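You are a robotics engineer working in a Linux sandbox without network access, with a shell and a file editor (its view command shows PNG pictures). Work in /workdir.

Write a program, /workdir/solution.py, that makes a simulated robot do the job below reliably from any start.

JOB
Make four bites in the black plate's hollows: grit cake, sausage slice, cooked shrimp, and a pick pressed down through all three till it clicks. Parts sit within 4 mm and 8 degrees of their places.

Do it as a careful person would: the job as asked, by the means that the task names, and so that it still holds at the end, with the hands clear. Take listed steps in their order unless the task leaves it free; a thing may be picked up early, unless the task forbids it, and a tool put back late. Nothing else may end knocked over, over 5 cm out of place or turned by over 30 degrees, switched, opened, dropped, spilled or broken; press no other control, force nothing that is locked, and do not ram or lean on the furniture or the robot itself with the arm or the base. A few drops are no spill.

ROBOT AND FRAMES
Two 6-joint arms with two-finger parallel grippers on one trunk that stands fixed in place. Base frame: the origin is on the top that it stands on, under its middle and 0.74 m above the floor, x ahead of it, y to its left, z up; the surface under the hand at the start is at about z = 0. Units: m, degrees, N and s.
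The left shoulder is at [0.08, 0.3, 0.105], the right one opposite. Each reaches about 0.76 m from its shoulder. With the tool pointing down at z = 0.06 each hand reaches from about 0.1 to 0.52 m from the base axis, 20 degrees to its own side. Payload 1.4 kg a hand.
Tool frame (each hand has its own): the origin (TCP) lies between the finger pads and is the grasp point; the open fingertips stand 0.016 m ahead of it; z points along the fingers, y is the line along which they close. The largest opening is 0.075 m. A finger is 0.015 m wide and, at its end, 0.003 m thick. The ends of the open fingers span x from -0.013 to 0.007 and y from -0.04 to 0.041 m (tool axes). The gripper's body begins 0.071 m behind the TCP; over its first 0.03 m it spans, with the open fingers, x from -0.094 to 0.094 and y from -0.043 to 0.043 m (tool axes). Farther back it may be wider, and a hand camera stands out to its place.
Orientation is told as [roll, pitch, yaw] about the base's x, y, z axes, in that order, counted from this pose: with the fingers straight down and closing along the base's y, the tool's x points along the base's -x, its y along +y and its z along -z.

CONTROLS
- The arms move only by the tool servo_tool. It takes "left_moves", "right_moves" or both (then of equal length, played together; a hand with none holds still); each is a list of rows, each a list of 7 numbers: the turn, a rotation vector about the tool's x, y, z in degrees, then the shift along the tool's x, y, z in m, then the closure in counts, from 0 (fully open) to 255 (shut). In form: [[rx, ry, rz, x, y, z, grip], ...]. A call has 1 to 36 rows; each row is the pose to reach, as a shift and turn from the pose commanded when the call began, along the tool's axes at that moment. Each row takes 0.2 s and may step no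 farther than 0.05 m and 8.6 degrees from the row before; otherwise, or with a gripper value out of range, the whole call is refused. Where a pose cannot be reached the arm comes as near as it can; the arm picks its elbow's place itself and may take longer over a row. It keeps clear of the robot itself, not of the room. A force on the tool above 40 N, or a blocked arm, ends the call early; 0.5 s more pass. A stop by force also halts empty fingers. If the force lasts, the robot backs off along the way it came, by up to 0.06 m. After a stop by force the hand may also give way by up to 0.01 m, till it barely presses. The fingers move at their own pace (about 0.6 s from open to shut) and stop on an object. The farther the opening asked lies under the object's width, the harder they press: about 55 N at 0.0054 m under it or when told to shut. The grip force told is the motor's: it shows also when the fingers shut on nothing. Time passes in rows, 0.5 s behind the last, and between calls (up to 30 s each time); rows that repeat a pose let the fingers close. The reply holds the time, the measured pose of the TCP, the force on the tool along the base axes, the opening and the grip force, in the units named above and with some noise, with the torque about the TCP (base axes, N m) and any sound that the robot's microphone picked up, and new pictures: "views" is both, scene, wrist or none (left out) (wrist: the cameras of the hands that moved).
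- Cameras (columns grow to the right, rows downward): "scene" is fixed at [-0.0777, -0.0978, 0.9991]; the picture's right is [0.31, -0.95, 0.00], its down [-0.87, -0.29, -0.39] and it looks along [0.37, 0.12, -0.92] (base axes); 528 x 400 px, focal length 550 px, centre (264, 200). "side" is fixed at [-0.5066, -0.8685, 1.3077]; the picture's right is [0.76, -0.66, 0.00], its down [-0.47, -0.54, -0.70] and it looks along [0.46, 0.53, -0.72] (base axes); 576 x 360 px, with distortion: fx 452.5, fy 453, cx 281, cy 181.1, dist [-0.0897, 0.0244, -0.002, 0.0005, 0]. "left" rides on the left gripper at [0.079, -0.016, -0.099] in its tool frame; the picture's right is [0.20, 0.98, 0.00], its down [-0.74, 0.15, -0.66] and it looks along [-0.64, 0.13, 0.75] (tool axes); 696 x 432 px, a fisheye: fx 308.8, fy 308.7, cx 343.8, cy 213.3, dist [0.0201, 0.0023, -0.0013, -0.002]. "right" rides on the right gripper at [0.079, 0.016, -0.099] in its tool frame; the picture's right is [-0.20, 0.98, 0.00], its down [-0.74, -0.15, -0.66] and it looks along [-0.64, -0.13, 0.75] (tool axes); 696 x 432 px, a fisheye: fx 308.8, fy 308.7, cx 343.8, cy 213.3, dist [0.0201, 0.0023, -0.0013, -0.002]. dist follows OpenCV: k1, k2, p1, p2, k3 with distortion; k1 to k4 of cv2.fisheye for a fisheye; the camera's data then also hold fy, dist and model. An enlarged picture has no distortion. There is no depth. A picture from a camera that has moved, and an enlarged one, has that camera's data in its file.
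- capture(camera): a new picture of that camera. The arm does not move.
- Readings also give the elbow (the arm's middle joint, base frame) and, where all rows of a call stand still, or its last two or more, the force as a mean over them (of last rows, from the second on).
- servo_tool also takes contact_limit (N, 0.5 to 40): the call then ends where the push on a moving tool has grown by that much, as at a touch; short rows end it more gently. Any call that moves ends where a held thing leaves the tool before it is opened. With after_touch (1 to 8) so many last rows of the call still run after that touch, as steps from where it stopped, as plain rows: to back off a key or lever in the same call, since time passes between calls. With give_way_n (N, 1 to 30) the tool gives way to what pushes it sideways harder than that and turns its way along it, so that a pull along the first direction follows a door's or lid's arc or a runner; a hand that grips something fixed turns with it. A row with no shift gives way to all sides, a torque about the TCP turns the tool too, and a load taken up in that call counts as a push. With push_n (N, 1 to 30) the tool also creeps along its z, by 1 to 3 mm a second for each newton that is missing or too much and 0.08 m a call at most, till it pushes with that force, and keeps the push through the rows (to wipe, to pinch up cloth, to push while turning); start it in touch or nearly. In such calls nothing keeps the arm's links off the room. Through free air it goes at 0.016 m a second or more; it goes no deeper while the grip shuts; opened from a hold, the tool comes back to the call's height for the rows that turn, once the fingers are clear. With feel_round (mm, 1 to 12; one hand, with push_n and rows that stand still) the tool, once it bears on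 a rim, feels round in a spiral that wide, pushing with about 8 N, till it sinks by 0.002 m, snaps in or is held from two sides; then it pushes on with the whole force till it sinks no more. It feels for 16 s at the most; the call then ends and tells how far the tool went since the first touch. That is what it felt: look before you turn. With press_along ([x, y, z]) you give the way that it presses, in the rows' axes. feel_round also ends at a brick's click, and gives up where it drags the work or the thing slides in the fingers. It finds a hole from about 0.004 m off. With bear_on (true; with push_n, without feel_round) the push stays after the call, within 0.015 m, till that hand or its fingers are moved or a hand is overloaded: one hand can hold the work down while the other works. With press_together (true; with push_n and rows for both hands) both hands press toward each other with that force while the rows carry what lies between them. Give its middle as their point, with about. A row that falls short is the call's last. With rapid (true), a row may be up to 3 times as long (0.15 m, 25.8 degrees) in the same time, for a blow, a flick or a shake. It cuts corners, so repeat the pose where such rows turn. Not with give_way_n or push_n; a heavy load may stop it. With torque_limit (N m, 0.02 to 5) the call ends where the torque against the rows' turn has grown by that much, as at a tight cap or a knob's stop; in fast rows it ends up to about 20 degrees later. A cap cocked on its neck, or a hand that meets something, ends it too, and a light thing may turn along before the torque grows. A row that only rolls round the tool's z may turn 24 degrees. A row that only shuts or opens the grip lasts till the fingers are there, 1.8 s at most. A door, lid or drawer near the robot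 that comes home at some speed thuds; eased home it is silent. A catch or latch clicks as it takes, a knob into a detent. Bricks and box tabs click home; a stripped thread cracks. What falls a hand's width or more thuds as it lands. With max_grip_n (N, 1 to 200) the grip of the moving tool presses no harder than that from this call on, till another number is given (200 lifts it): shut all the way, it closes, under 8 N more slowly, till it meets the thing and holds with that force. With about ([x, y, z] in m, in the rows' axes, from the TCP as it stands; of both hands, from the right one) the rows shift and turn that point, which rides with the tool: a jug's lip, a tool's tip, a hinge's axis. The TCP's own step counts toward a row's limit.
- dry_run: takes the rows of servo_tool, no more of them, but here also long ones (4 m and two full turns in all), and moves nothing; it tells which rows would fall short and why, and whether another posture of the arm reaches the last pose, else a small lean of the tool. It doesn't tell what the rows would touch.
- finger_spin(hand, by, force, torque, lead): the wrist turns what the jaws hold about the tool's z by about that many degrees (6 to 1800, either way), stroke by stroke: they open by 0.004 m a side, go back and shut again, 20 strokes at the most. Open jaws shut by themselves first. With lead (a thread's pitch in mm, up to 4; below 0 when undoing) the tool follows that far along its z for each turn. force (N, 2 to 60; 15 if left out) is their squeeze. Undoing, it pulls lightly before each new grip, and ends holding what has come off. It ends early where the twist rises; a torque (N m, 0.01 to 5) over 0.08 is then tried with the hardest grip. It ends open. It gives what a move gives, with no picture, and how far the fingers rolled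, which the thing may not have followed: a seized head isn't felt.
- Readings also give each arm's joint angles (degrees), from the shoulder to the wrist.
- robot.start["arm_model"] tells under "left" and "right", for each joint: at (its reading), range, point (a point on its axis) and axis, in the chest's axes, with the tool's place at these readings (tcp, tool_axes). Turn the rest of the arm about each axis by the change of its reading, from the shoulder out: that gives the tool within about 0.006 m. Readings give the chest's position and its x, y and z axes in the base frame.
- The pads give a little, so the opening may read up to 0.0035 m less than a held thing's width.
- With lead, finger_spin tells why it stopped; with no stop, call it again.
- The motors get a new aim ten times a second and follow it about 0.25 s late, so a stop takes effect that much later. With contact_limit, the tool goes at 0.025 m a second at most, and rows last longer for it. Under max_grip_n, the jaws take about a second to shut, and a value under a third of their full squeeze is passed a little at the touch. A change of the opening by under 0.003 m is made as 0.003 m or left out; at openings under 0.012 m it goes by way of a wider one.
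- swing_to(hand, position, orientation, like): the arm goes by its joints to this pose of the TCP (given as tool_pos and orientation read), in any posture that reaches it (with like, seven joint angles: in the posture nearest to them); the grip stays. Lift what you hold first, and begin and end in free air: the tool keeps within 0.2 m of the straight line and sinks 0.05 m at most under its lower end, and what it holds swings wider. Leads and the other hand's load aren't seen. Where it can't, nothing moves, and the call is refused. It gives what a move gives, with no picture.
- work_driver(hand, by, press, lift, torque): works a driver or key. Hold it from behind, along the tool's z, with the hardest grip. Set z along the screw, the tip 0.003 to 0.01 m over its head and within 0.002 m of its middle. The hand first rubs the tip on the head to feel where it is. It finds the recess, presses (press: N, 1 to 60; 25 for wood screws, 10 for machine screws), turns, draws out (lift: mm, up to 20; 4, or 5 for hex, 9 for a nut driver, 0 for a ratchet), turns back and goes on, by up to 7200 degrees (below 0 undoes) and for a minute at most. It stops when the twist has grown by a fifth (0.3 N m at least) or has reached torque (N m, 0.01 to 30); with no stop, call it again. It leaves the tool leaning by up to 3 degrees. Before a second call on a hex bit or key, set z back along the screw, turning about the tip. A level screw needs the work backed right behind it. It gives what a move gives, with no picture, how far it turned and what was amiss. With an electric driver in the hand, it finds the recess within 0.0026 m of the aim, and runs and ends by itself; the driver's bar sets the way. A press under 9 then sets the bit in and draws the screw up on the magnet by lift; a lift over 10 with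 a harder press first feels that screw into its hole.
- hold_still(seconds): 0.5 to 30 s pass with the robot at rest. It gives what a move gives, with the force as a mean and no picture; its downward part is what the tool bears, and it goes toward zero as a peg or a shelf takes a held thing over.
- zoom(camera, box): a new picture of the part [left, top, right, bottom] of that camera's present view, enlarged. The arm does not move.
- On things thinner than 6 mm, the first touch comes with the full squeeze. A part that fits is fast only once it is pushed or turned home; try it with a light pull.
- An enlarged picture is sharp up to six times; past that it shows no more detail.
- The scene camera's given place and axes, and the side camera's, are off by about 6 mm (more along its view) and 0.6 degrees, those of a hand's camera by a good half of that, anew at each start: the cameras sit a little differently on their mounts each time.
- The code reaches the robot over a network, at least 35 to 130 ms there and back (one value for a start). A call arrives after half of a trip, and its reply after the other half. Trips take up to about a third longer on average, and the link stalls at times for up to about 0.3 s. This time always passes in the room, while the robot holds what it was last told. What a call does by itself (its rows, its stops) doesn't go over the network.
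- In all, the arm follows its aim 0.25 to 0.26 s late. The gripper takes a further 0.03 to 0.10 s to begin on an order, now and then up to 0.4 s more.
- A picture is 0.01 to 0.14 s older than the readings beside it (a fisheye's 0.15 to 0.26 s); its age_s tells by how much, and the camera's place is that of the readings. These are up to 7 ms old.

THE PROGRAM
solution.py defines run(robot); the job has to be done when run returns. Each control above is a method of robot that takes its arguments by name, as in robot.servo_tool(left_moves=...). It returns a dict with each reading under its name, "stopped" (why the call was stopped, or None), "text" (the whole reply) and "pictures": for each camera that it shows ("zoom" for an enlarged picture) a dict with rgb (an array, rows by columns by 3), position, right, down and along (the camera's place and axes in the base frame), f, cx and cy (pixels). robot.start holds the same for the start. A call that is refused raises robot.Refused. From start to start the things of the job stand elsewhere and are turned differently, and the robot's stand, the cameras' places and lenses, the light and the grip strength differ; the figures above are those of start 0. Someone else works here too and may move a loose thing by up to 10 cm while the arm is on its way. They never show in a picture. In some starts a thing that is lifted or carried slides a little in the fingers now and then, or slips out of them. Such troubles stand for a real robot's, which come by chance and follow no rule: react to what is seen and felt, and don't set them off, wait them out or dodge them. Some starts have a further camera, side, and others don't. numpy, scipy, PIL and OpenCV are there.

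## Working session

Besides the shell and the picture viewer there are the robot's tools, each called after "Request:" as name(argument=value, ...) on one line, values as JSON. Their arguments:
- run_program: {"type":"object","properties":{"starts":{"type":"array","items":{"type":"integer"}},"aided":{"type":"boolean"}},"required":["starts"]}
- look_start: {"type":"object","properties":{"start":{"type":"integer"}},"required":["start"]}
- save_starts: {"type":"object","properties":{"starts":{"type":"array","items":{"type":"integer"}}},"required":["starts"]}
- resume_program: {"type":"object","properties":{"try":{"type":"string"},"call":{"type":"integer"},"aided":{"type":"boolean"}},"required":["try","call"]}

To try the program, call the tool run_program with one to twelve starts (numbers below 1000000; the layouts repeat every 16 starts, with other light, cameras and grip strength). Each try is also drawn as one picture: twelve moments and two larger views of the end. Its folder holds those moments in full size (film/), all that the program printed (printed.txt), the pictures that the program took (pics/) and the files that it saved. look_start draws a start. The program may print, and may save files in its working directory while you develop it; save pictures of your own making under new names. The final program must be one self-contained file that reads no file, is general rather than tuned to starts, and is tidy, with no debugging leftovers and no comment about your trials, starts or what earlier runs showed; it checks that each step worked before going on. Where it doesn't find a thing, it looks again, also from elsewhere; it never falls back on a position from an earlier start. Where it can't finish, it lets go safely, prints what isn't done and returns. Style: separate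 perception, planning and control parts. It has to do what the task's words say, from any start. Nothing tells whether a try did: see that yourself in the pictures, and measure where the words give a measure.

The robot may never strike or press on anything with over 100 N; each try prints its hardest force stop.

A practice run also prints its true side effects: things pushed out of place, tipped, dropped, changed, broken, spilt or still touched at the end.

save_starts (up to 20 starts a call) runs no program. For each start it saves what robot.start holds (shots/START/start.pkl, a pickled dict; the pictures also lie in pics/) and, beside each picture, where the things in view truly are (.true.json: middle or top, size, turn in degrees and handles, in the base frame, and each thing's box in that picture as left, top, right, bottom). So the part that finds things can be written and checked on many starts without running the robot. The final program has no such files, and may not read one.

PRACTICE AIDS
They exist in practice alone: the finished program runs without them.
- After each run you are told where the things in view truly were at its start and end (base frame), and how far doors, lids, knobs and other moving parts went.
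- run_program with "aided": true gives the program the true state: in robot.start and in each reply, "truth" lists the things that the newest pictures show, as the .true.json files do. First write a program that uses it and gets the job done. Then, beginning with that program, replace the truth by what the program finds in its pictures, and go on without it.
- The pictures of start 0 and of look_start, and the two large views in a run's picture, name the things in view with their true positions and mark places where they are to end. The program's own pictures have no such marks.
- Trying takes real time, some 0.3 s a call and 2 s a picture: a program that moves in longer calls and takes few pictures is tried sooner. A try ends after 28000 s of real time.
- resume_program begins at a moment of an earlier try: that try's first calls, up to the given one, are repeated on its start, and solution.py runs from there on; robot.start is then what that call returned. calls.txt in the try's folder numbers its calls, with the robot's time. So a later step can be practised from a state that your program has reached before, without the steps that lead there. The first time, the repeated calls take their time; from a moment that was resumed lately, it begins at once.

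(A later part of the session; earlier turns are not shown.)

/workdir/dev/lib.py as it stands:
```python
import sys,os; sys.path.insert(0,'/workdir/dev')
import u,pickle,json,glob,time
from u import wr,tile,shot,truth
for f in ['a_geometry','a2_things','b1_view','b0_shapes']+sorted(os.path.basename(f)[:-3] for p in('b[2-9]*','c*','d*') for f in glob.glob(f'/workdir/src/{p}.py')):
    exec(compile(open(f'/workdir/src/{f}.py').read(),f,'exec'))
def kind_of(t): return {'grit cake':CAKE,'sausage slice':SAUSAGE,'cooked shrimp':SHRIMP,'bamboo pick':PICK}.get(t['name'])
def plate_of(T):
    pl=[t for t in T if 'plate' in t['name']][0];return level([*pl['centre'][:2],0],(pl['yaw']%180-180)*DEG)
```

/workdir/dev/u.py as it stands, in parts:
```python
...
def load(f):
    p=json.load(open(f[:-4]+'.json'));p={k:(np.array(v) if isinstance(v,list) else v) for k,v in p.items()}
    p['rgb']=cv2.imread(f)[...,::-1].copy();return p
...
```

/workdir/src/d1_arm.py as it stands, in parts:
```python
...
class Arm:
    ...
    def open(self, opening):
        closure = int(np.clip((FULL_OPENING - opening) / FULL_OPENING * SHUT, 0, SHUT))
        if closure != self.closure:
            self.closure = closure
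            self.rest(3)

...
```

```bash
cd /workdir && grep -v "aim-read\|angles\|BARRED" runs/032_start5/trace.txt | sed -n 1,140p | cut -c1-190
```

```text
6 13   measure pick [0.373 -0.151 0.005] d [0.1 -0.9 0.1 0.0] sup 0.91 cand 1.00 vs true [1.8 -0.9 0.1] tilt 3
7 13   measure grit [0.296 0.423 -0.000] d [1.4 1.2 -0.3 0.0] sup 0.88 cand 1.00 vs true [-0.8 2.2 -0.3] tilt 0
8 13   measure pick [0.417 -0.163 0.005] d [-0.8 1.5 0.0 0.0] sup 0.91 cand 1.00 vs true [1.9 -0.9 0.0] tilt 3
9 13   measure saus [0.483 0.416 -0.000] d [1.9 0.3 -0.1 0.0] sup 0.78 cand 1.00 vs true [0.0 3.7 -0.1] tilt 0
10 13   measure pick [0.329 -0.138 0.005] d [-0.5 1.3 0.1 0.0] sup 0.91 cand 1.00 vs true [1.6 -0.9 0.1] tilt 3
11 13   measure saus [0.199 -0.005 -0.000] d [-0.1 -2.0 -0.0 -0.0] sup 0.92 cand 1.00 vs true [0.0 -0.7 -0.0] tilt 0
12 13   measure grit [0.394 0.399 -0.000] d [2.8 -1.3 -0.0 -0.0] sup 0.92 cand 1.00 vs true [-0.3 2.4 -0.0] tilt 0
13 13   measure pick [0.461 -0.176 0.005] d [-1.6 2.2 0.0 -0.0] sup 0.91 cand 1.00 vs true [12.1 43.9 0.0] tilt 3
14 13   measure grit [0.187 0.366 -0.000] d [2.0 -0.2 -0.2 0.0] sup 0.88 cand 0.99 vs true [-1.0 1.7 -0.2] tilt 0
15 13   measure grit [0.474 0.533 0.000] d [3.1 0.6 0.0 0.0] sup 0.92 cand 0.99 vs true [-0.4 3.6 0.0] tilt 0
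16 13   measure saus [0.540 -0.200 -0.000] d [2.4 -2.2 -0.1 -0.0] sup 0.92 cand 0.99 vs true [1.0 -2.2 -0.1] tilt 0
17 13   measure shri [0.435 0.151 0.004] d [1.5 -0.5 0.1 -2.1] sup 0.91 cand 0.83 vs true [0.5 0.6 0.1] tilt 0 yaw -1
18 13   measure shri [0.434 0.073 0.004] d [0.6 0.7 0.1 -7.7] sup 0.90 cand 0.73 vs true [1.8 -0.1 0.1] tilt 0 yaw -1
19 13   measure shri [0.435 0.229 0.004] d [0.5 -0.9 0.1 3.7] sup 0.89 cand 0.72 vs true [-0.2 1.8 0.1] tilt 0 yaw -1
21 13   measure shri [0.433 -0.006 0.004] d [0.4 -1.1 0.1 -4.4] sup 0.88 cand 0.69 vs true [1.1 -0.2 0.1] tilt 0 yaw -1
22 13   measure saus [0.154 0.238 -0.000] d [-1.7 -2.4 -0.1 -0.0] sup 0.64 cand 0.65 vs true [-1.0 0.7 -0.1] tilt 0
27 13 survey plate [0.309 0.085 -0.000] -93.4 card [0.514 0.080 0.000] [4, 3, 4, 4] spots 12
27 13   bites [0, 0, 0, 0] strays []
52 57 calib [1.3 1.2 1.3 0.6 1.5 1.2 1.0] plate d [-0.6 -8.7 0.0 0.0 0.0 0.2] off [0.0 0.3 0.6 -0.3 1.0 3.5]
76 95 calib [1.8 1.9 1.3 0.8 0.8 1.7 1.5] plate d [0.3 -7.3 0.0 0.0 0.0 0.1] off [0.0 0.4 0.3 0.3 1.3 1.3]
115 118   measure saus [0.154 0.238 -0.000] d [3.3 2.7 -0.4 0.0] sup 0.79 cand 0.94 vs true [-1.7 1.1 -0.4] tilt 0
115 118 MOVE grit cake left [0.296 0.423 -0.000] -> 2 cost 0.0 lean 7
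121 135   measure grit [0.297 0.423 -0.000] d [0.5 0.7 -0.1 -0.0] sup 0.93 cand 0.88 vs true [-1.5 2.6 -0.4] tilt 0
124 140   settle [0.2 0.1 -0.2 0.0 -0.1 0.1] calls 2
125 142   settle [-0.3 -0.1 -0.6 -0.1 0.1 -0.0] calls 1
127 145   shut 0.0452 3.8 N
129 148   held grit d(tool) [0.1 0.2 1.1 0.0 0.0 -0.0] sup 0.89 tilt 0.6 grip 3.9 vs true [-0.5 3.6 -1.3] tilt 1
132 151   held grit d(tool) [0.0 -0.0 1.0 0.0 0.0 -0.0] sup 0.91 tilt 0.6 grip 3.3 vs true [-0.1 1.5 -1.8] tilt 1
132 151   plate d [1.2 0.0 -0.3 -0.0 0.0 0.0] sup 0.92
134 156   settle [-0.1 -0.2 0.4 -0.1 0.1 -0.1] calls 2
135 158   settle [0.8 -0.1 2.0 -0.3 0.0 0.0] calls 1
139 162   plate d [-0.8 -0.2 0.2 -0.0 0.0 -0.1] sup 0.92
139 162   measure grit [0.306 0.047 0.007] d [-0.5 0.7 0.0 0.0] sup 0.89 cand 0.00 vs true [0.2 -0.2 0.0] tilt 0
139 162 PLACED grit cake 2 [-0.6 -0.5 7.0] 
139 162 MOVE grit cake left [0.394 0.399 -0.000] -> 3 cost 0.0 lean 7
143 168   measure grit [0.394 0.399 -0.000] d [-0.2 -0.4 -0.0 0.0] sup 0.88 cand 0.92 vs true [-0.2 1.0 -0.0] tilt 0
145 171   settle [0.0 -1.0 -0.7 0.2 0.3 -0.2] calls 1
147 175   settle [-0.8 -0.3 -0.5 -0.0 0.3 -0.1] calls 2
149 179   shut 0.0452 3.5 N
151 181   held grit d(tool) [-0.1 -0.2 0.3 0.0 0.0 -0.0] sup 0.87 tilt 0.4 grip 3.0 vs true [-0.4 1.3 0.3] tilt 1
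154 185   held grit d(tool) [-0.1 0.1 0.3 -0.0 0.0 0.0] sup 0.91 tilt 0.1 grip 3.3 vs true [-0.4 -0.8 -1.1] tilt 0
154 185   plate d [0.1 -0.4 -0.1 -0.0 0.0 0.1] sup 0.88
158 194   settle [-0.3 0.5 -0.2 0.1 -0.1 -0.1] calls 4
160 198   settle [0.4 -0.6 -0.2 0.2 0.1 0.0] calls 2
164 203   plate d [-0.0 -0.1 0.0 -0.0 0.0 -0.0] sup 0.90
164 203   measure grit [0.302 -0.032 0.007] d [-0.3 0.2 0.1 -0.0] sup 0.92 cand 0.00 vs true [-0.4 -1.5 0.1] tilt 0
164 203 PLACED grit cake 3 [-0.2 -0.3 7.1] 
164 203 MOVE grit cake left [0.187 0.366 -0.000] -> 0 cost 0.3 lean 10
168 211   measure grit [0.187 0.365 -0.000] d [-0.2 -0.3 0.1 -0.0] sup 0.90 cand 0.88 vs true [-1.1 0.7 0.0] tilt 0
170 214   settle [0.5 0.4 1.4 0.4 -0.3 0.5] calls 1
172 218   settle [0.0 0.2 -0.8 0.2 -0.1 0.1] calls 2
174 222   shut 0.0452 3.1 N
176 224   held grit d(tool) [-0.1 -0.1 0.0 0.0 0.0 0.0] sup 0.89 tilt 0.6 grip 2.6 vs true [-1.5 1.0 0.3] tilt 1
179 231   held grit d(tool) [0.2 -0.1 7.3 0.0 -0.0 0.0] sup 0.76 tilt 0.3 grip 6.4 vs true [-2.6 -1.3 2.5] tilt 2
179 231 NOWAY the grit cake sits askew in the fingers
182 237   held grit d(tool) [0.2 -0.2 7.3 -0.0 -0.0 0.0] sup 0.85 tilt 0.3 grip 6.7 vs true [-0.2 1.0 1.9] tilt 2
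183 240   settle [-0.4 -0.1 -1.2 -0.1 0.1 0.2] calls 1
185 244   settle [0.1 -0.8 -1.8 0.1 -0.0 -0.1] calls 2
189 249   measure grit [0.186 0.366 -0.002] d [-0.9 0.8 -2.2 0.0] sup 0.69 cand 0.00 vs true [-1.9 0.7 -2.2] tilt 0
189 249 MOVE grit cake left [0.186 0.366 -0.002] -> 1 cost 0.6 lean 10
193 252   measure grit [0.186 0.366 -0.004] d [-0.5 0.2 -1.3 -0.0] sup 0.71 cand 0.00 vs true [-2.1 0.2 -3.5] tilt 0
196 257   settle [1.3 -0.3 1.9 -0.0 -0.1 -0.0] calls 2
199 263   settle [-0.8 -0.6 0.6 -0.1 0.2 0.2] calls 3
201 267   shut 0.0406 2.4 N
202 269 SETBACK the fingers did not close on a grit cake
207 275   measure grit [0.306 0.047 0.007] d [-0.1 -0.3 0.0 0.0] sup 0.89 cand 0.00 vs true [0.5 -0.3 0.0] tilt 0
208 275   measure grit [0.301 -0.032 0.007] d [-0.1 -0.3 -0.0 -0.0] sup 0.94 cand 0.00 vs true [-0.1 -1.5 0.1] tilt 0
209 275   measure pick [0.373 -0.151 0.005] d [0.1 -0.9 0.1 0.0] sup 0.91 cand 1.00 vs true [1.8 -1.0 0.1] tilt 3
210 275   measure pick [0.417 -0.163 0.005] d [-0.8 1.5 0.0 0.0] sup 0.91 cand 1.00 vs true [1.9 -1.0 0.0] tilt 3
211 275   measure pick [0.329 -0.138 0.005] d [-0.5 -0.2 0.1 0.0] sup 0.91 cand 1.00 vs true [1.7 -0.9 0.1] tilt 3
212 275   measure saus [0.483 0.416 -0.000] d [1.8 0.3 -0.1 0.0] sup 0.77 cand 1.00 vs true [0.0 3.6 -0.1] tilt 0
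213 275   measure saus [0.199 -0.005 -0.000] d [-0.0 -2.0 -0.1 -0.0] sup 0.92 cand 1.00 vs true [0.2 -0.7 -0.1] tilt 0
214 275   measure pick [0.461 -0.176 0.005] d [-1.6 2.2 0.0 -0.0] sup 0.91 cand 1.00 vs true [12.1 43.9 0.0] tilt 3
215 275   measure grit [0.474 0.533 0.000] d [3.0 0.6 0.0 0.0] sup 0.92 cand 0.99 vs true [-0.3 3.5 0.0] tilt 0
216 275   measure saus [0.540 -0.200 -0.000] d [2.4 -2.2 -0.1 -0.0] sup 0.91 cand 0.99 vs true [1.0 -2.3 -0.1] tilt 0
217 275   measure grit [0.185 0.366 -0.001] d [2.9 0.3 -0.6 0.0] sup 0.64 cand 0.99 vs true [-1.5 1.6 -0.6] tilt 0
218 275   measure shri [0.435 0.151 0.004] d [1.5 -0.5 0.1 -2.1] sup 0.91 cand 0.83 vs true [0.5 0.6 0.1] tilt 0 yaw -1
219 275   measure shri [0.434 0.073 0.004] d [0.6 0.7 0.1 -7.7] sup 0.90 cand 0.73 vs true [1.8 -0.1 0.1] tilt 0 yaw -1
220 275   measure shri [0.435 0.229 0.004] d [0.5 -0.9 0.1 3.7] sup 0.89 cand 0.72 vs true [-0.2 1.8 0.1] tilt 0 yaw -1
222 275   measure shri [0.433 -0.006 0.004] d [0.4 -1.1 0.1 -4.4] sup 0.87 cand 0.68 vs true [1.2 -0.2 0.1] tilt 0 yaw -1
229 275 survey plate [0.309 0.085 -0.000] -93.4 card [0.514 0.080 0.000] [2, 4, 4, 4] spots 12
229 275   bites [0, 0, 1, 1] strays []
229 275 MOVE grit cake left [0.186 0.366 -0.004] -> 1 cost 0.7 lean 0
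232 288   measure grit [0.188 0.366 -0.005] d [2.1 -0.6 -1.8 0.0] sup 0.66 cand 0.00 vs true [-1.2 4.3 -5.4] tilt 0
234 291   settle [-0.2 0.5 0.9 0.0 -0.3 -0.0] calls 1
236 295   settle [-0.3 -0.7 -0.5 0.2 0.1 0.1] calls 2
238 299   shut 0.0437 3.2 N
240 301   held grit d(tool) [-0.4 0.5 -1.6 0.0 0.0 0.0] sup 0.83 tilt 0.4 grip 2.9 vs true [-0.4 4.2 -3.8] tilt 1
243 308   held grit d(tool) [-0.1 0.2 0.3 0.0 0.0 0.0] sup 0.89 tilt 0.4 grip 3.5 vs true [-2.7 0.6 -4.1] tilt 0
243 308   plate d [0.2 0.4 -0.4 0.0 -0.0 0.2] sup 0.92
245 313   settle [-0.3 -0.1 -0.4 -0.2 0.3 0.0] calls 2
247 317   settle [0.6 0.6 -0.6 -0.1 -0.0 -0.0] calls 2
251 322   plate d [-0.2 -0.0 -0.1 0.0 0.0 -0.0] sup 0.91
251 322   measure grit [0.311 0.121 0.006] d [-0.2 -3.1 -0.0 0.0] sup 0.74 cand 0.00 vs true [1.1 0.5 -0.0] tilt 0
251 322 LEFT LOOSE grit cake 1 [3.1 -0.0 7.0] 
251 322 MOVE grit cake right [0.311 0.121 0.006] -> 1 cost 0.1 lean 15
257 336   plate d [0.5 0.0 0.1 -0.0 0.0 -0.1] sup 0.86
257 336   measure grit [0.311 0.121 0.006] d [0.2 -0.4 -0.2 -0.0] sup 0.59 cand 0.00 vs true [1.5 0.8 -0.2] tilt 0
260 340   settle [1.3 1.0 -0.7 0.0 0.0 -0.2] calls 2
261 342   settle [-0.4 -0.7 0.0 -0.3 -0.1 0.0] calls 1
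263 346   shut 0.0445 2.0 N
264 349 SETBACK the right arm stopped: stopped in row 7 (right hand): the held thing left the tool; the commanded pose is now the measured one
264 349   get clear holding grit cake opening 0.0246 tool [0.311 0.119 0.076]
270 358   measure grit [0.306 0.047 0.007] d [-0.1 -0.2 0.0 0.0] sup 0.88 cand 0.00 vs true [0.5 -0.3 0.0] tilt 0
271 358   measure grit [0.301 -0.032 0.007] d [-0.1 -0.3 -0.0 -0.0] sup 0.94 cand 0.00 vs true [-0.1 -1.5 0.1] tilt 0
272 358   measure pick [0.373 -0.151 0.005] d [0.1 0.6 0.1 0.0] sup 0.91 cand 1.00 vs true [1.8 -1.0 0.1] tilt 3
273 358   measure pick [0.329 -0.138 0.005] d [-0.5 -0.2 0.1 0.0] sup 0.91 cand 1.00 vs true [1.7 -0.9 0.1] tilt 3
274 358   measure pick [0.417 -0.164 0.005] d [-0.8 1.5 0.0 0.0] sup 0.91 cand 1.00 vs true [1.9 -1.0 0.0] tilt 3
275 358   measure saus [0.483 0.416 -0.000] d [1.9 0.3 -0.1 0.0] sup 0.79 cand 1.00 vs true [0.1 3.6 -0.1] tilt 0
276 358   measure saus [0.199 -0.005 -0.000] d [-0.1 -2.0 -0.0 -0.0] sup 0.92 cand 1.00 vs true [0.1 -0.7 -0.0] tilt 0
277 358   measure grit [0.312 0.120 -0.000] d [1.9 -1.3 -0.4 0.0] sup 0.68 cand 1.00 vs true [0.9 1.6 -7.4] tilt 0
278 358   measure pick [0.461 -0.176 0.005] d [-1.6 2.2 0.0 -0.0] sup 0.91 cand 1.00 vs true [12.1 43.9 0.0] tilt 3
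279 358   measure grit [0.474 0.533 0.000] d [3.1 0.6 0.0 0.0] sup 0.91 cand 0.99 vs true [-0.4 3.6 0.0] tilt 0
280 358   measure saus [0.540 -0.200 -0.000] d [2.4 -2.2 -0.1 -0.0] sup 0.91 cand 0.99 vs true [1.0 -2.3 -0.1] tilt 0
281 358   measure shri [0.435 0.151 0.004] d [1.5 -0.5 0.1 -2.1] sup 0.90 cand 0.83 vs true [0.5 0.6 0.1] tilt 0 yaw -1
282 358   measure shri [0.434 0.073 0.004] d [0.6 0.7 0.1 -7.7] sup 0.90 cand 0.73 vs true [1.9 -0.1 0.1] tilt 0 yaw -1
284 358   measure shri [0.435 0.229 0.004] d [0.5 -0.9 0.1 3.7] sup 0.90 cand 0.72 vs true [-0.2 1.8 0.1] tilt 0 yaw -1
285 358   measure shri [0.433 -0.006 0.004] d [0.4 -1.1 0.1 -4.4] sup 0.87 cand 0.68 vs true [1.2 -0.2 0.1] tilt 0 yaw -1
291 358 survey plate [0.309 0.085 -0.000] -93.4 card [0.514 0.080 0.000] [1, 4, 4, 4] spots 12
291 358   bites [0, 0, 1, 1] strays []
296 370   measure grit [0.312 0.120 -0.000] d [1.8 -1.3 -0.4 -0.0] sup 0.68 cand 1.00 vs true [0.9 1.6 -7.4] tilt 0
301 377   measure grit [0.312 0.120 -0.000] d [1.8 -1.3 -0.4 -0.0] sup 0.68 cand 1.00 vs true [0.9 1.6 -7.4] tilt 0
306 384   measure grit [0.312 0.120 -0.000] d [1.8 -1.3 -0.4 -0.0] sup 0.68 cand 1.00 vs true [0.9 1.6 -7.4] tilt 0
312 396   measure grit [0.312 0.120 -0.000] d [1.9 -1.3 -0.4 -0.0] sup 0.68 cand 1.00 vs true [0.9 1.6 -7.4] tilt 0
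317 402   measure grit [0.312 0.120 -0.000] d [1.9 -1.3 -0.4 -0.0] sup 0.68 cand 1.00 vs true [0.9 1.6 -7.4] tilt 0
325 414   measure grit [0.312 0.120 -0.000] d [1.8 -1.3 -0.4 -0.0] sup 0.68 cand 1.00 vs true [0.9 1.6 -7.4] tilt 0
336 428   measure grit [0.312 0.120 -0.000] d [1.8 -1.3 -0.4 -0.0] sup 0.67 cand 1.00 vs true [0.9 1.6 -7.4] tilt 0
342 440   measure grit [0.312 0.120 -0.000] d [1.9 -1.3 -0.4 -0.0] sup 0.68 cand 1.00 vs true [0.9 1.6 -7.4] tilt 0
347 446   measure grit [0.312 0.120 -0.000] d [1.8 -1.3 -0.3 -0.0] sup 0.67 cand 1.00 vs true [0.9 1.6 -7.3] tilt 0
347 446 MOVE grit cake left [0.474 0.533 0.000] -> 0 cost 1.3 lean 10
352 462   measure grit [0.473 0.531 -0.001] d [-0.5 -1.7 -0.7 -0.0] sup 0.88 cand 0.91 vs true [1.3 3.2 -0.7] tilt 0
356 469   settle [-0.5 1.8 0.5 0.6 0.5 -0.3] calls 3
362 481   settle [-0.1 0.1 -0.3 0.5 0.2 -0.4] calls 6
364 485   shut 0.0441 3.6 N
366 487   held grit d(tool) [-0.1 -0.0 0.8 0.0 0.0 0.0] sup 0.91 tilt 0.3 grip 41.1 vs true [1.4 2.9 -1.6] tilt 0
366 487 NOWAY the grit cake cannot be left as it is held
370 497   held grit d(tool) [0.0 0.1 0.1 0.0 -0.0 0.0] sup 0.91 tilt 1.2 grip 41.1 vs true [1.0 3.1 0.1] tilt 1
375 508   settle [0.3 -0.1 1.0 0.4 0.2 -0.2] calls 5
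379 516   settle [-0.4 -0.0 0.8 0.5 0.4 -0.2] calls 4
383 521   measure grit [0.473 0.532 -0.000] d [0.0 0.3 0.5 0.0] sup 0.85 cand 0.00 vs true [1.1 3.2 -0.2] tilt 0
```

```bash
cd /workdir && cat dev/show.py | head -60; sed -n 172,190p runs/032_start5/calls.txt | cut -c1-200; python - <<'EOF'
import pickle
L=pickle.load(open('/workdir/runs/032_start5/log.pkl','rb'))
for e in L:
    if e['tag']=='held': print(e['n'],e['kind'],e['opening'])
EOF
python dev/show.py 032_start5 168 176 179 182 189 251
```

```text
import sys; sys.path.insert(0,"/workdir/dev")
from lib import *
KN={k.name:k for k in KINDS}
def pic_at(run,n):
    fs=sorted(glob.glob(f'{run}/pics/*_zoom.png'),key=lambda f:int(os.path.basename(f).split('_')[0]))
    k=sum(1 for c in open(run+'/calls.txt').read().split('\n') if c.endswith('zoom') and int(c.split()[0])<=n)
    return u.load(fs[k-1])
def view_of(run,l):
    p=pic_at(run,l['n']);v=View(p,l['pose']);v.hidden=np.unpackbits(l['hidden'])[:v.hidden.size].reshape(v.hidden.shape);v.colours=np.where(v.hidden[...,None],np.nan,v.colours);return v
def shape_of(l): return PLATE_SHAPE if l['tag']=='plate' else (HELD_SHAPES if l['tag']=='held' else SHAPES)[KN[l['kind']]]
def draw(v,shape,poses,size=460,crop=True,Z=2):
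    im=np.uint8(np.clip(v.rgb*np.where(v.hidden[...,None],0.6,1.15),0,255));im=cv2.resize(im,None,fx=Z,fy=Z,interpolation=cv2.INTER_CUBIC);A=[]
    for pose,c in zip(poses,[(0,90,255),(0,255,0),(255,0,255)]):
        px=(v.project(apply(pose,shape.edges(v,pose)[0]))+0.5)*Z;A.append(px)
        for q in px: cv2.circle(im,np.int32(q).tolist(),2,c,-1)
    if crop:
        A=np.vstack(A);m=(A.min(0)+A.max(0))/2;h=np.ptp(A,axis=0).max()*0.65+10
        im=cv2.warpAffine(im,np.array([[1,0,h-m[0]],[0,1,h-m[1]]]),(int(2*h),int(2*h)))
    return cv2.resize(im,(size,size),interpolation=cv2.INTER_AREA)
if __name__=='__main__':
    run=glob.glob(f'/workdir/runs/{sys.argv[1]}*')[0];L=pickle.load(open(run+'/log.pkl','rb'));ims=[]
    for n in map(int,sys.argv[2:]):
        for l in L:
            if l['n']==n and 'result' in l:
                im=draw(view_of(run,l),shape_of(l),[l['prior'],l['result']],crop=l['tag']!='plate');cv2.putText(im,'%d %s'%(n,l['tag']),(5,20),0,0.6,(255,255,255),2);ims.append(im)
    wr('/workdir/tmp/a.png',tile(ims,3))
172 218.1 s servo_tool
173 221.2 s servo_tool
174 222.0 s servo_tool
175 224.1 s servo_tool
176 224.2 s zoom
177 224.4 s dry_run
178 230.8 s servo_tool
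179 230.9 s zoom
180 231.1 s dry_run
181 237.0 s servo_tool
182 237.1 s zoom
183 239.6 s servo_tool
184 241.7 s servo_tool
185 243.7 s servo_tool
186 245.6 s servo_tool
187 247.6 s servo_tool
188 248.9 s servo_tool
189 249.0 s zoom
190 250.7 s servo_tool
129 grit cake 0.0452
132 grit cake 0.0452
151 grit cake 0.0452
154 grit cake 0.0452
176 grit cake 0.0452
179 grit cake 0.0374
182 grit cake 0.0374
240 grit cake 0.0437
243 grit cake 0.0437
366 grit cake 0.0441
370 grit cake 0.0441
492 grit cake 0.0449
495 grit cake 0.0449
```

View /workdir/tmp/a.png

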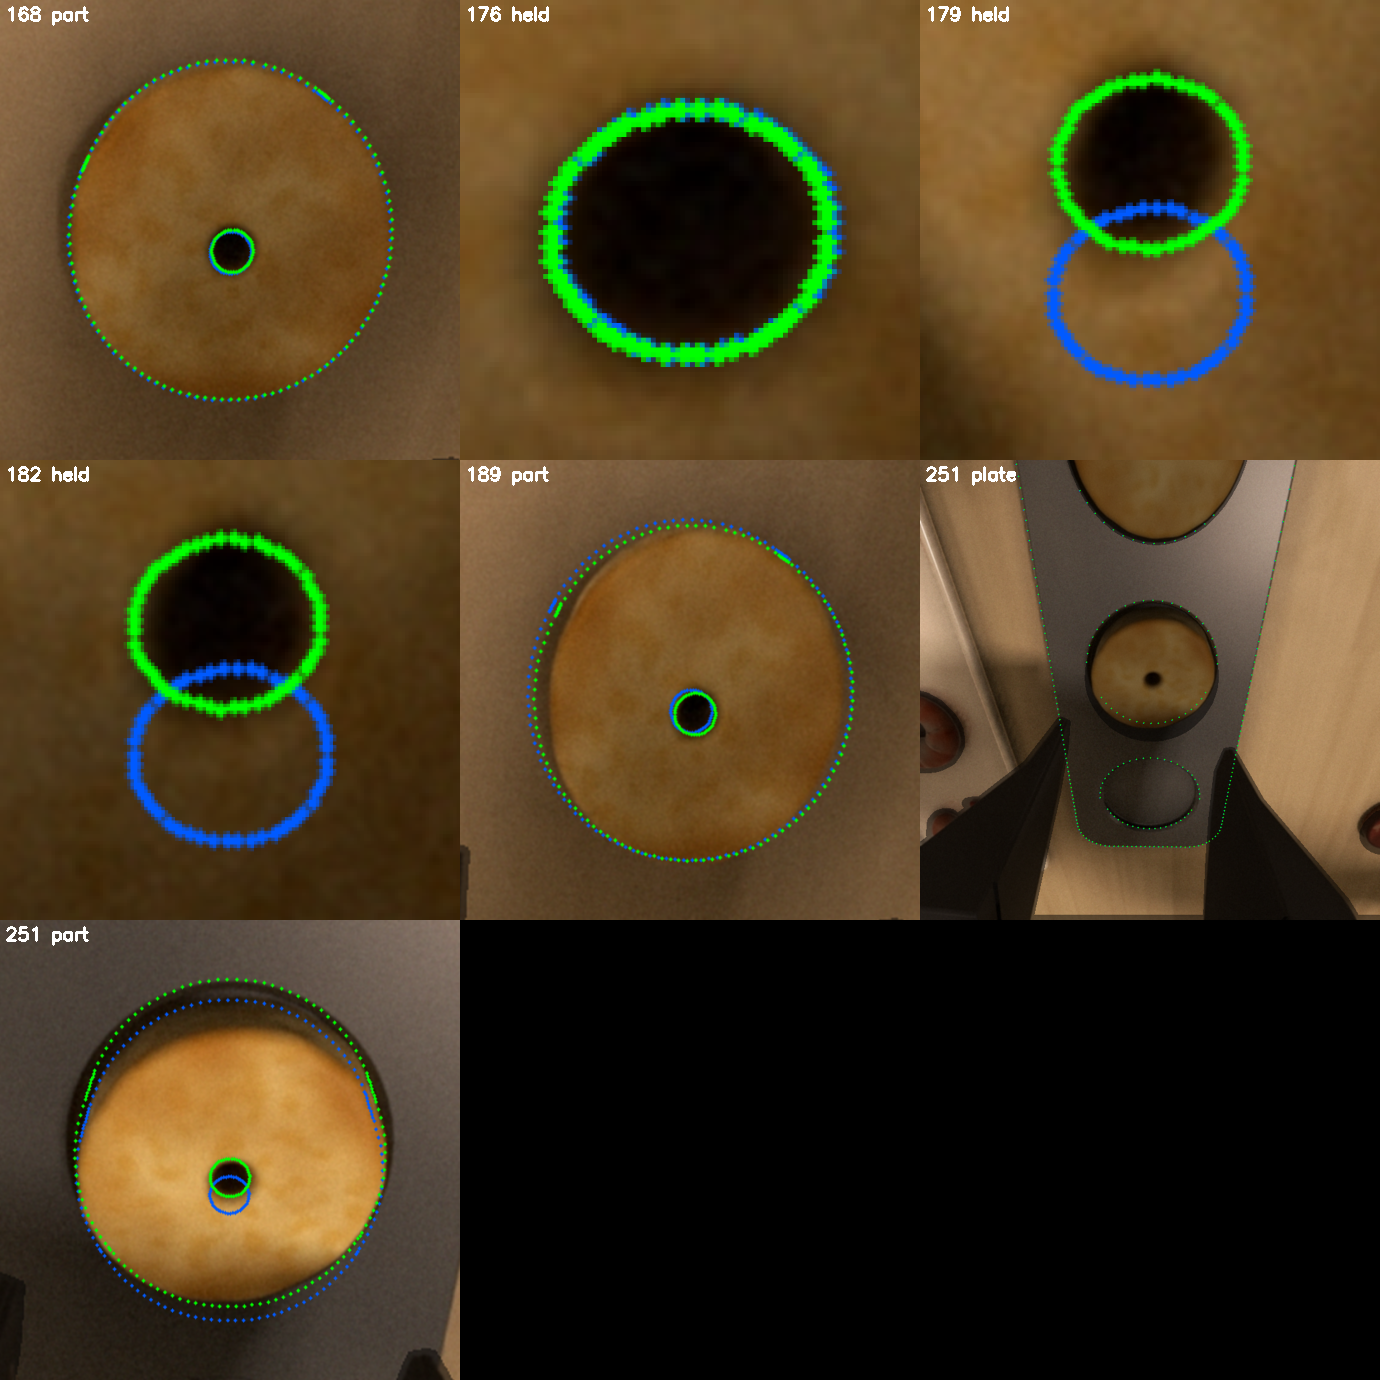

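```bash
cd /workdir && ls runs | tr '\n' ' '; ls dev tmp | tr '\n' ' '; grep -l -i "grip\|shut" runs/0[01]*/printed.txt | tr '\n' ' '; grep -ln "max_grip_n" dev/*.py tmp/*.py
```

```text
002_start1 003_start4 004_start0 005_start0 006_start0 007_start0 008_start0 009_start0 010_start0 013_start16 014_start16 015_start16 015_start17 016_start16 017_start0 017_start1 017_start7 018_start12 018_start15 018_start2 018_start4 019_start15 020_start0 021_start0 022_start0 023_start1 023_start2 023_start3 023_start5 024_start0 025_start0 026_start1 026_start2 026_start3 026_start5 027_start1 028_start1 029_start1 030_start2 030_start3 030_start5 030_start6 030_start7 030_start8 031_start1 031_start7 032_start10 032_start11 032_start13 032_start14 032_start15 032_start2 032_start3 032_start5 032_start6 032_start7 032_start8 032_start9 dev: build.sh ed.py exp2.py exp3.py exp_head.py kin.py lib.py log.py show.py trace.py u.py  tmp: a.png b.png cal1.py cal2.py cal2_017_start0.pkl cal2_017_start1.pkl cal2_017_start7.pkl cal2_018_start12.pkl cal2_018_start15.pkl cal2_018_start2.pkl cal2_018_start4.pkl cal3.py cal4.py cal5.py cal_017_start0.pkl cal_017_start0.png cal_017_start1.pkl cal_017_start1.png cal_017_start7.pkl cal_017_start7.png cal_018_start12.pkl cal_018_start12.png cal_018_start15.pkl cal_018_start15.png cal_018_start2.pkl cal_018_start2.png cal_018_start4.pkl cal_018_start4.png calibs.pkl card.py card0.pkl card1.pkl card10.pkl card11.pkl card12.pkl card13.pkl card14.pkl card15.pkl card2.pkl card3.pkl card4.pkl card5.pkl card6.pkl card7.pkl card8.pkl card9.pkl d2_job_old.py dr.py dry.py dry2.py edit1.py edit2.py fing.pkl fing.py fing2.py fing3.py fing4.py fit1.pkl fit1.py fit2.py grid.py gripx.py held1.py jac.py m0.png m1.png m2.png m3.png mont.py mounts.py o1.txt o2.txt ov.py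 pk1.py pk2.py pk3.py plan.py plan2.py plan3.py plan4.py plan5.py recal.py rel1.py run.py sh1.py sh2.py shr.pkl sq.py squash.py src_ctx4 src_ctx5 src_ctx7a st.py t.py t2.py tail.py takes.py views.pkl views.py runs/007_start0/printed.txt runs/008_start0/printed.txt dev/exp3.py
tmp/gripx.py
```

```bash
cd /workdir && grep -v "aim-read\|angles\|BARRED\|cand 1.00\|cand 0.99" runs/032_start10/trace.txt | awk '$1>=195 && $1<=470' | grep -v "measure pick" | cut -c1-170 | head -90
```

```text
195 295   settle [-0.1 0.6 -0.4 -0.1 -0.1 0.2] calls 1
199 300   plate d [0.8 -0.2 -0.2 -0.0 -0.0 0.2] sup 0.85
199 300   measure saus [0.300 0.209 0.027] d [0.9 -0.3 -0.0 0.0] sup 0.85 cand 0.00 vs true [-0.8 -0.7 -0.0] tilt 0
199 300 PLACED sausage slice 0 [0.1 1.3 27.0] 
199 300 MOVE shrimp left [0.420 0.230 0.004] -> 0 cost 0.2 lean 7
203 305   measure shri [0.421 0.228 0.004] d [1.0 -1.3 -0.5 0.0] sup 0.81 cand 0.88 vs true [0.5 1.7 -0.3] tilt 0 yaw 0
205 308   settle [0.8 0.2 -0.1 -0.1 -0.2 0.0] calls 1
206 310   settle [-0.8 0.6 0.3 -0.1 0.1 0.3] calls 1
208 314   shut 0.0397 1.8 N
210 316   held shri d(tool) [0.1 0.2 0.6 0.0 0.2 -0.6] sup 0.65 tilt 1.0 grip 2.0 vs true [-0.4 0.8 -1.4] tilt 1 yaw 1
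213 320   held shri d(tool) [0.4 0.2 -0.4 0.1 -0.0 0.6] sup 0.69 tilt 0.2 grip 1.8 vs true [-1.8 0.5 -0.1] tilt 1 yaw -1
213 320   plate d [1.0 0.6 -0.1 -0.0 -0.0 0.4] sup 0.85
213 320   measure saus [0.300 0.209 0.027] d [0.4 -0.3 -0.0 0.0] sup 0.83 cand 0.00 vs true [-0.5 -0.3 -0.0] tilt 0
214 323   settle [-0.1 0.1 0.4 -0.3 0.1 -0.0] calls 1
215 325 SETBACK the left arm stopped: stopped in row 4 (left hand): the held thing left the tool; the commanded pose is now the measured one
215 325   get clear holding shrimp opening 0.0358 tool [0.297 0.211 0.063]
221 332   measure saus [0.297 0.203 0.027] d [-2.3 -6.0 0.0 0.0] sup 0.54 cand 0.00 vs true [4.2 -2.9 -0.0] tilt 0
222 332   measure grit [0.298 0.131 0.007] d [0.1 0.6 0.0 -0.0] sup 0.83 cand 0.00 vs true [-1.0 0.1 -0.1] tilt 0
223 332   measure grit [0.296 0.053 0.007] d [0.2 0.6 0.0 -0.0] sup 0.90 cand 0.00 vs true [-1.1 0.1 0.0] tilt 0
224 332   measure grit [0.297 -0.025 0.007] d [0.3 0.0 0.0 0.0] sup 0.87 cand 0.00 vs true [-0.7 -0.1 -0.1] tilt 0
232 332   measure shri [0.443 0.075 0.004] d [2.5 1.9 0.0 2.3] sup 0.86 cand 0.72 vs true [0.7 0.2 0.0] tilt 0 yaw 1
233 332   measure shri [0.432 0.153 0.004] d [1.9 0.2 -0.0 5.7] sup 0.89 cand 0.70 vs true [-1.1 -0.6 -0.0] tilt 0 yaw -1
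234 332   measure shri [0.455 -0.002 0.004] d [0.7 1.3 0.1 4.4] sup 0.88 cand 0.62 vs true [0.8 0.4 0.1] tilt 0 yaw 0
235 332 survey plate [0.297 0.092 -0.000] -90.7 card [0.527 0.091 0.000] [0, 3, 3, 4] spots 12
235 332   bites [2, 1, 1, 1] strays []
290 418 MOVE shrimp right [0.455 -0.002 0.004] -> [0.129 0.092 0.000] cost 1.9 lean 15
296 435   measure shri [0.456 -0.001 0.004] d [1.7 0.4 -0.4 0.2] sup 0.87 cand 0.88 vs true [0.4 2.1 -0.3] tilt 0 yaw 0
298 438   settle [-3.6 -4.8 -6.6 -0.4 0.7 -0.1] calls 1
298 438 SETBACK the fingers did not get round a shrimp
303 446   measure saus [0.297 0.203 0.027] d [-2.3 -6.1 0.0 -0.0] sup 0.56 cand 0.00 vs true [4.2 -3.0 -0.0] tilt 0
304 446   measure grit [0.298 0.131 0.007] d [0.1 0.6 0.0 0.0] sup 0.83 cand 0.00 vs true [-1.1 0.1 -0.1] tilt 0
305 446   measure grit [0.296 0.053 0.007] d [0.1 0.6 0.0 -0.0] sup 0.90 cand 0.00 vs true [-1.1 0.1 0.0] tilt 0
306 446   measure grit [0.297 -0.025 0.007] d [0.3 0.0 0.0 0.0] sup 0.88 cand 0.00 vs true [-0.7 -0.1 -0.1] tilt 0
314 446   measure shri [0.443 0.075 0.004] d [2.5 1.9 0.0 2.2] sup 0.87 cand 0.72 vs true [0.6 0.1 0.0] tilt 0 yaw 1
315 446   measure shri [0.432 0.153 0.004] d [1.8 0.2 -0.0 5.6] sup 0.87 cand 0.70 vs true [-1.2 -0.6 -0.0] tilt 0 yaw -1
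316 446   measure shri [0.455 -0.002 0.004] d [0.7 1.3 0.1 4.4] sup 0.88 cand 0.62 vs true [0.8 0.4 0.1] tilt 0 yaw 0
317 446 survey plate [0.297 0.092 -0.000] -90.7 card [0.527 0.091 0.000] [0, 3, 3, 4] spots 12
317 446   bites [2, 1, 1, 1] strays []
373 532 MOVE shrimp left [0.455 -0.002 0.004] -> [0.155 0.156 0.000] cost 2.8 lean 22
377 546   measure shri [0.445 -0.004 0.007] d [-9.6 -2.4 3.2 0.2] sup 0.82 cand 0.88 vs true [3.4 -9.1 3.4] tilt 0 yaw 0
377 546 MOVE shrimp left [0.445 -0.004 0.007] -> [0.155 0.156 0.000] cost 2.9 lean 22
380 549   measure shri [0.447 -0.004 0.007] d [1.9 0.4 -0.2 0.2] sup 0.82 cand 0.88 vs true [2.9 -7.2 3.2] tilt 0 yaw 1
382 551   settle [-0.4 0.9 -2.0 0.3 0.1 0.1] calls 1
384 555   settle [0.5 0.6 0.3 0.2 0.0 0.1] calls 2
386 560   shut 0.0350 5.7 N
387 562 SETBACK the left arm stopped: stopped in row 3 (left hand): the held thing left the tool; the commanded pose is now the measured one
387 562   get clear holding shrimp opening 0.0000 tool [0.442 -0.007 0.044]
393 571   measure saus [0.297 0.203 0.027] d [-2.3 -6.0 0.0 -0.0] sup 0.55 cand 0.00 vs true [4.2 -3.0 -0.0] tilt 0
394 571   measure grit [0.298 0.131 0.007] d [0.1 0.6 0.0 0.0] sup 0.85 cand 0.00 vs true [-1.1 0.1 -0.1] tilt 0
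395 571   measure grit [0.296 0.053 0.007] d [0.1 0.6 0.0 -0.0] sup 0.90 cand 0.00 vs true [-1.1 0.1 0.0] tilt 0
396 571   measure grit [0.297 -0.025 0.007] d [0.3 0.0 0.0 0.0] sup 0.87 cand 0.00 vs true [-0.7 -0.1 -0.1] tilt 0
404 571   measure shri [0.443 0.075 0.004] d [2.5 1.9 0.0 2.3] sup 0.86 cand 0.72 vs true [0.6 0.2 0.0] tilt 0 yaw 1
405 571   measure shri [0.432 0.153 0.004] d [1.9 0.2 -0.0 5.6] sup 0.87 cand 0.69 vs true [-1.2 -0.6 -0.0] tilt 0 yaw -1
406 571   measure shri [0.455 -0.003 0.004] d [-0.1 0.4 -0.2 2.9] sup 0.87 cand 0.62 vs true [0.7 0.1 -0.2] tilt 0 yaw -0
407 571 survey plate [0.297 0.092 -0.000] -90.7 card [0.527 0.091 0.000] [0, 3, 3, 4] spots 12
407 571   bites [2, 1, 1, 1] strays []
462 656 MOVE shrimp left [0.432 0.153 0.004] -> 0 cost 2.4 lean 29
466 668   measure shri [0.434 0.153 0.003] d [2.1 -0.5 -0.7 1.0] sup 0.78 cand 0.87 vs true [-0.7 1.5 -0.8] tilt 0 yaw 0
468 671   settle [0.1 -0.5 0.5 -0.1 -0.0 -0.2] calls 1
469 673   settle [0.1 0.2 -1.0 0.1 0.2 0.1] calls 1
```

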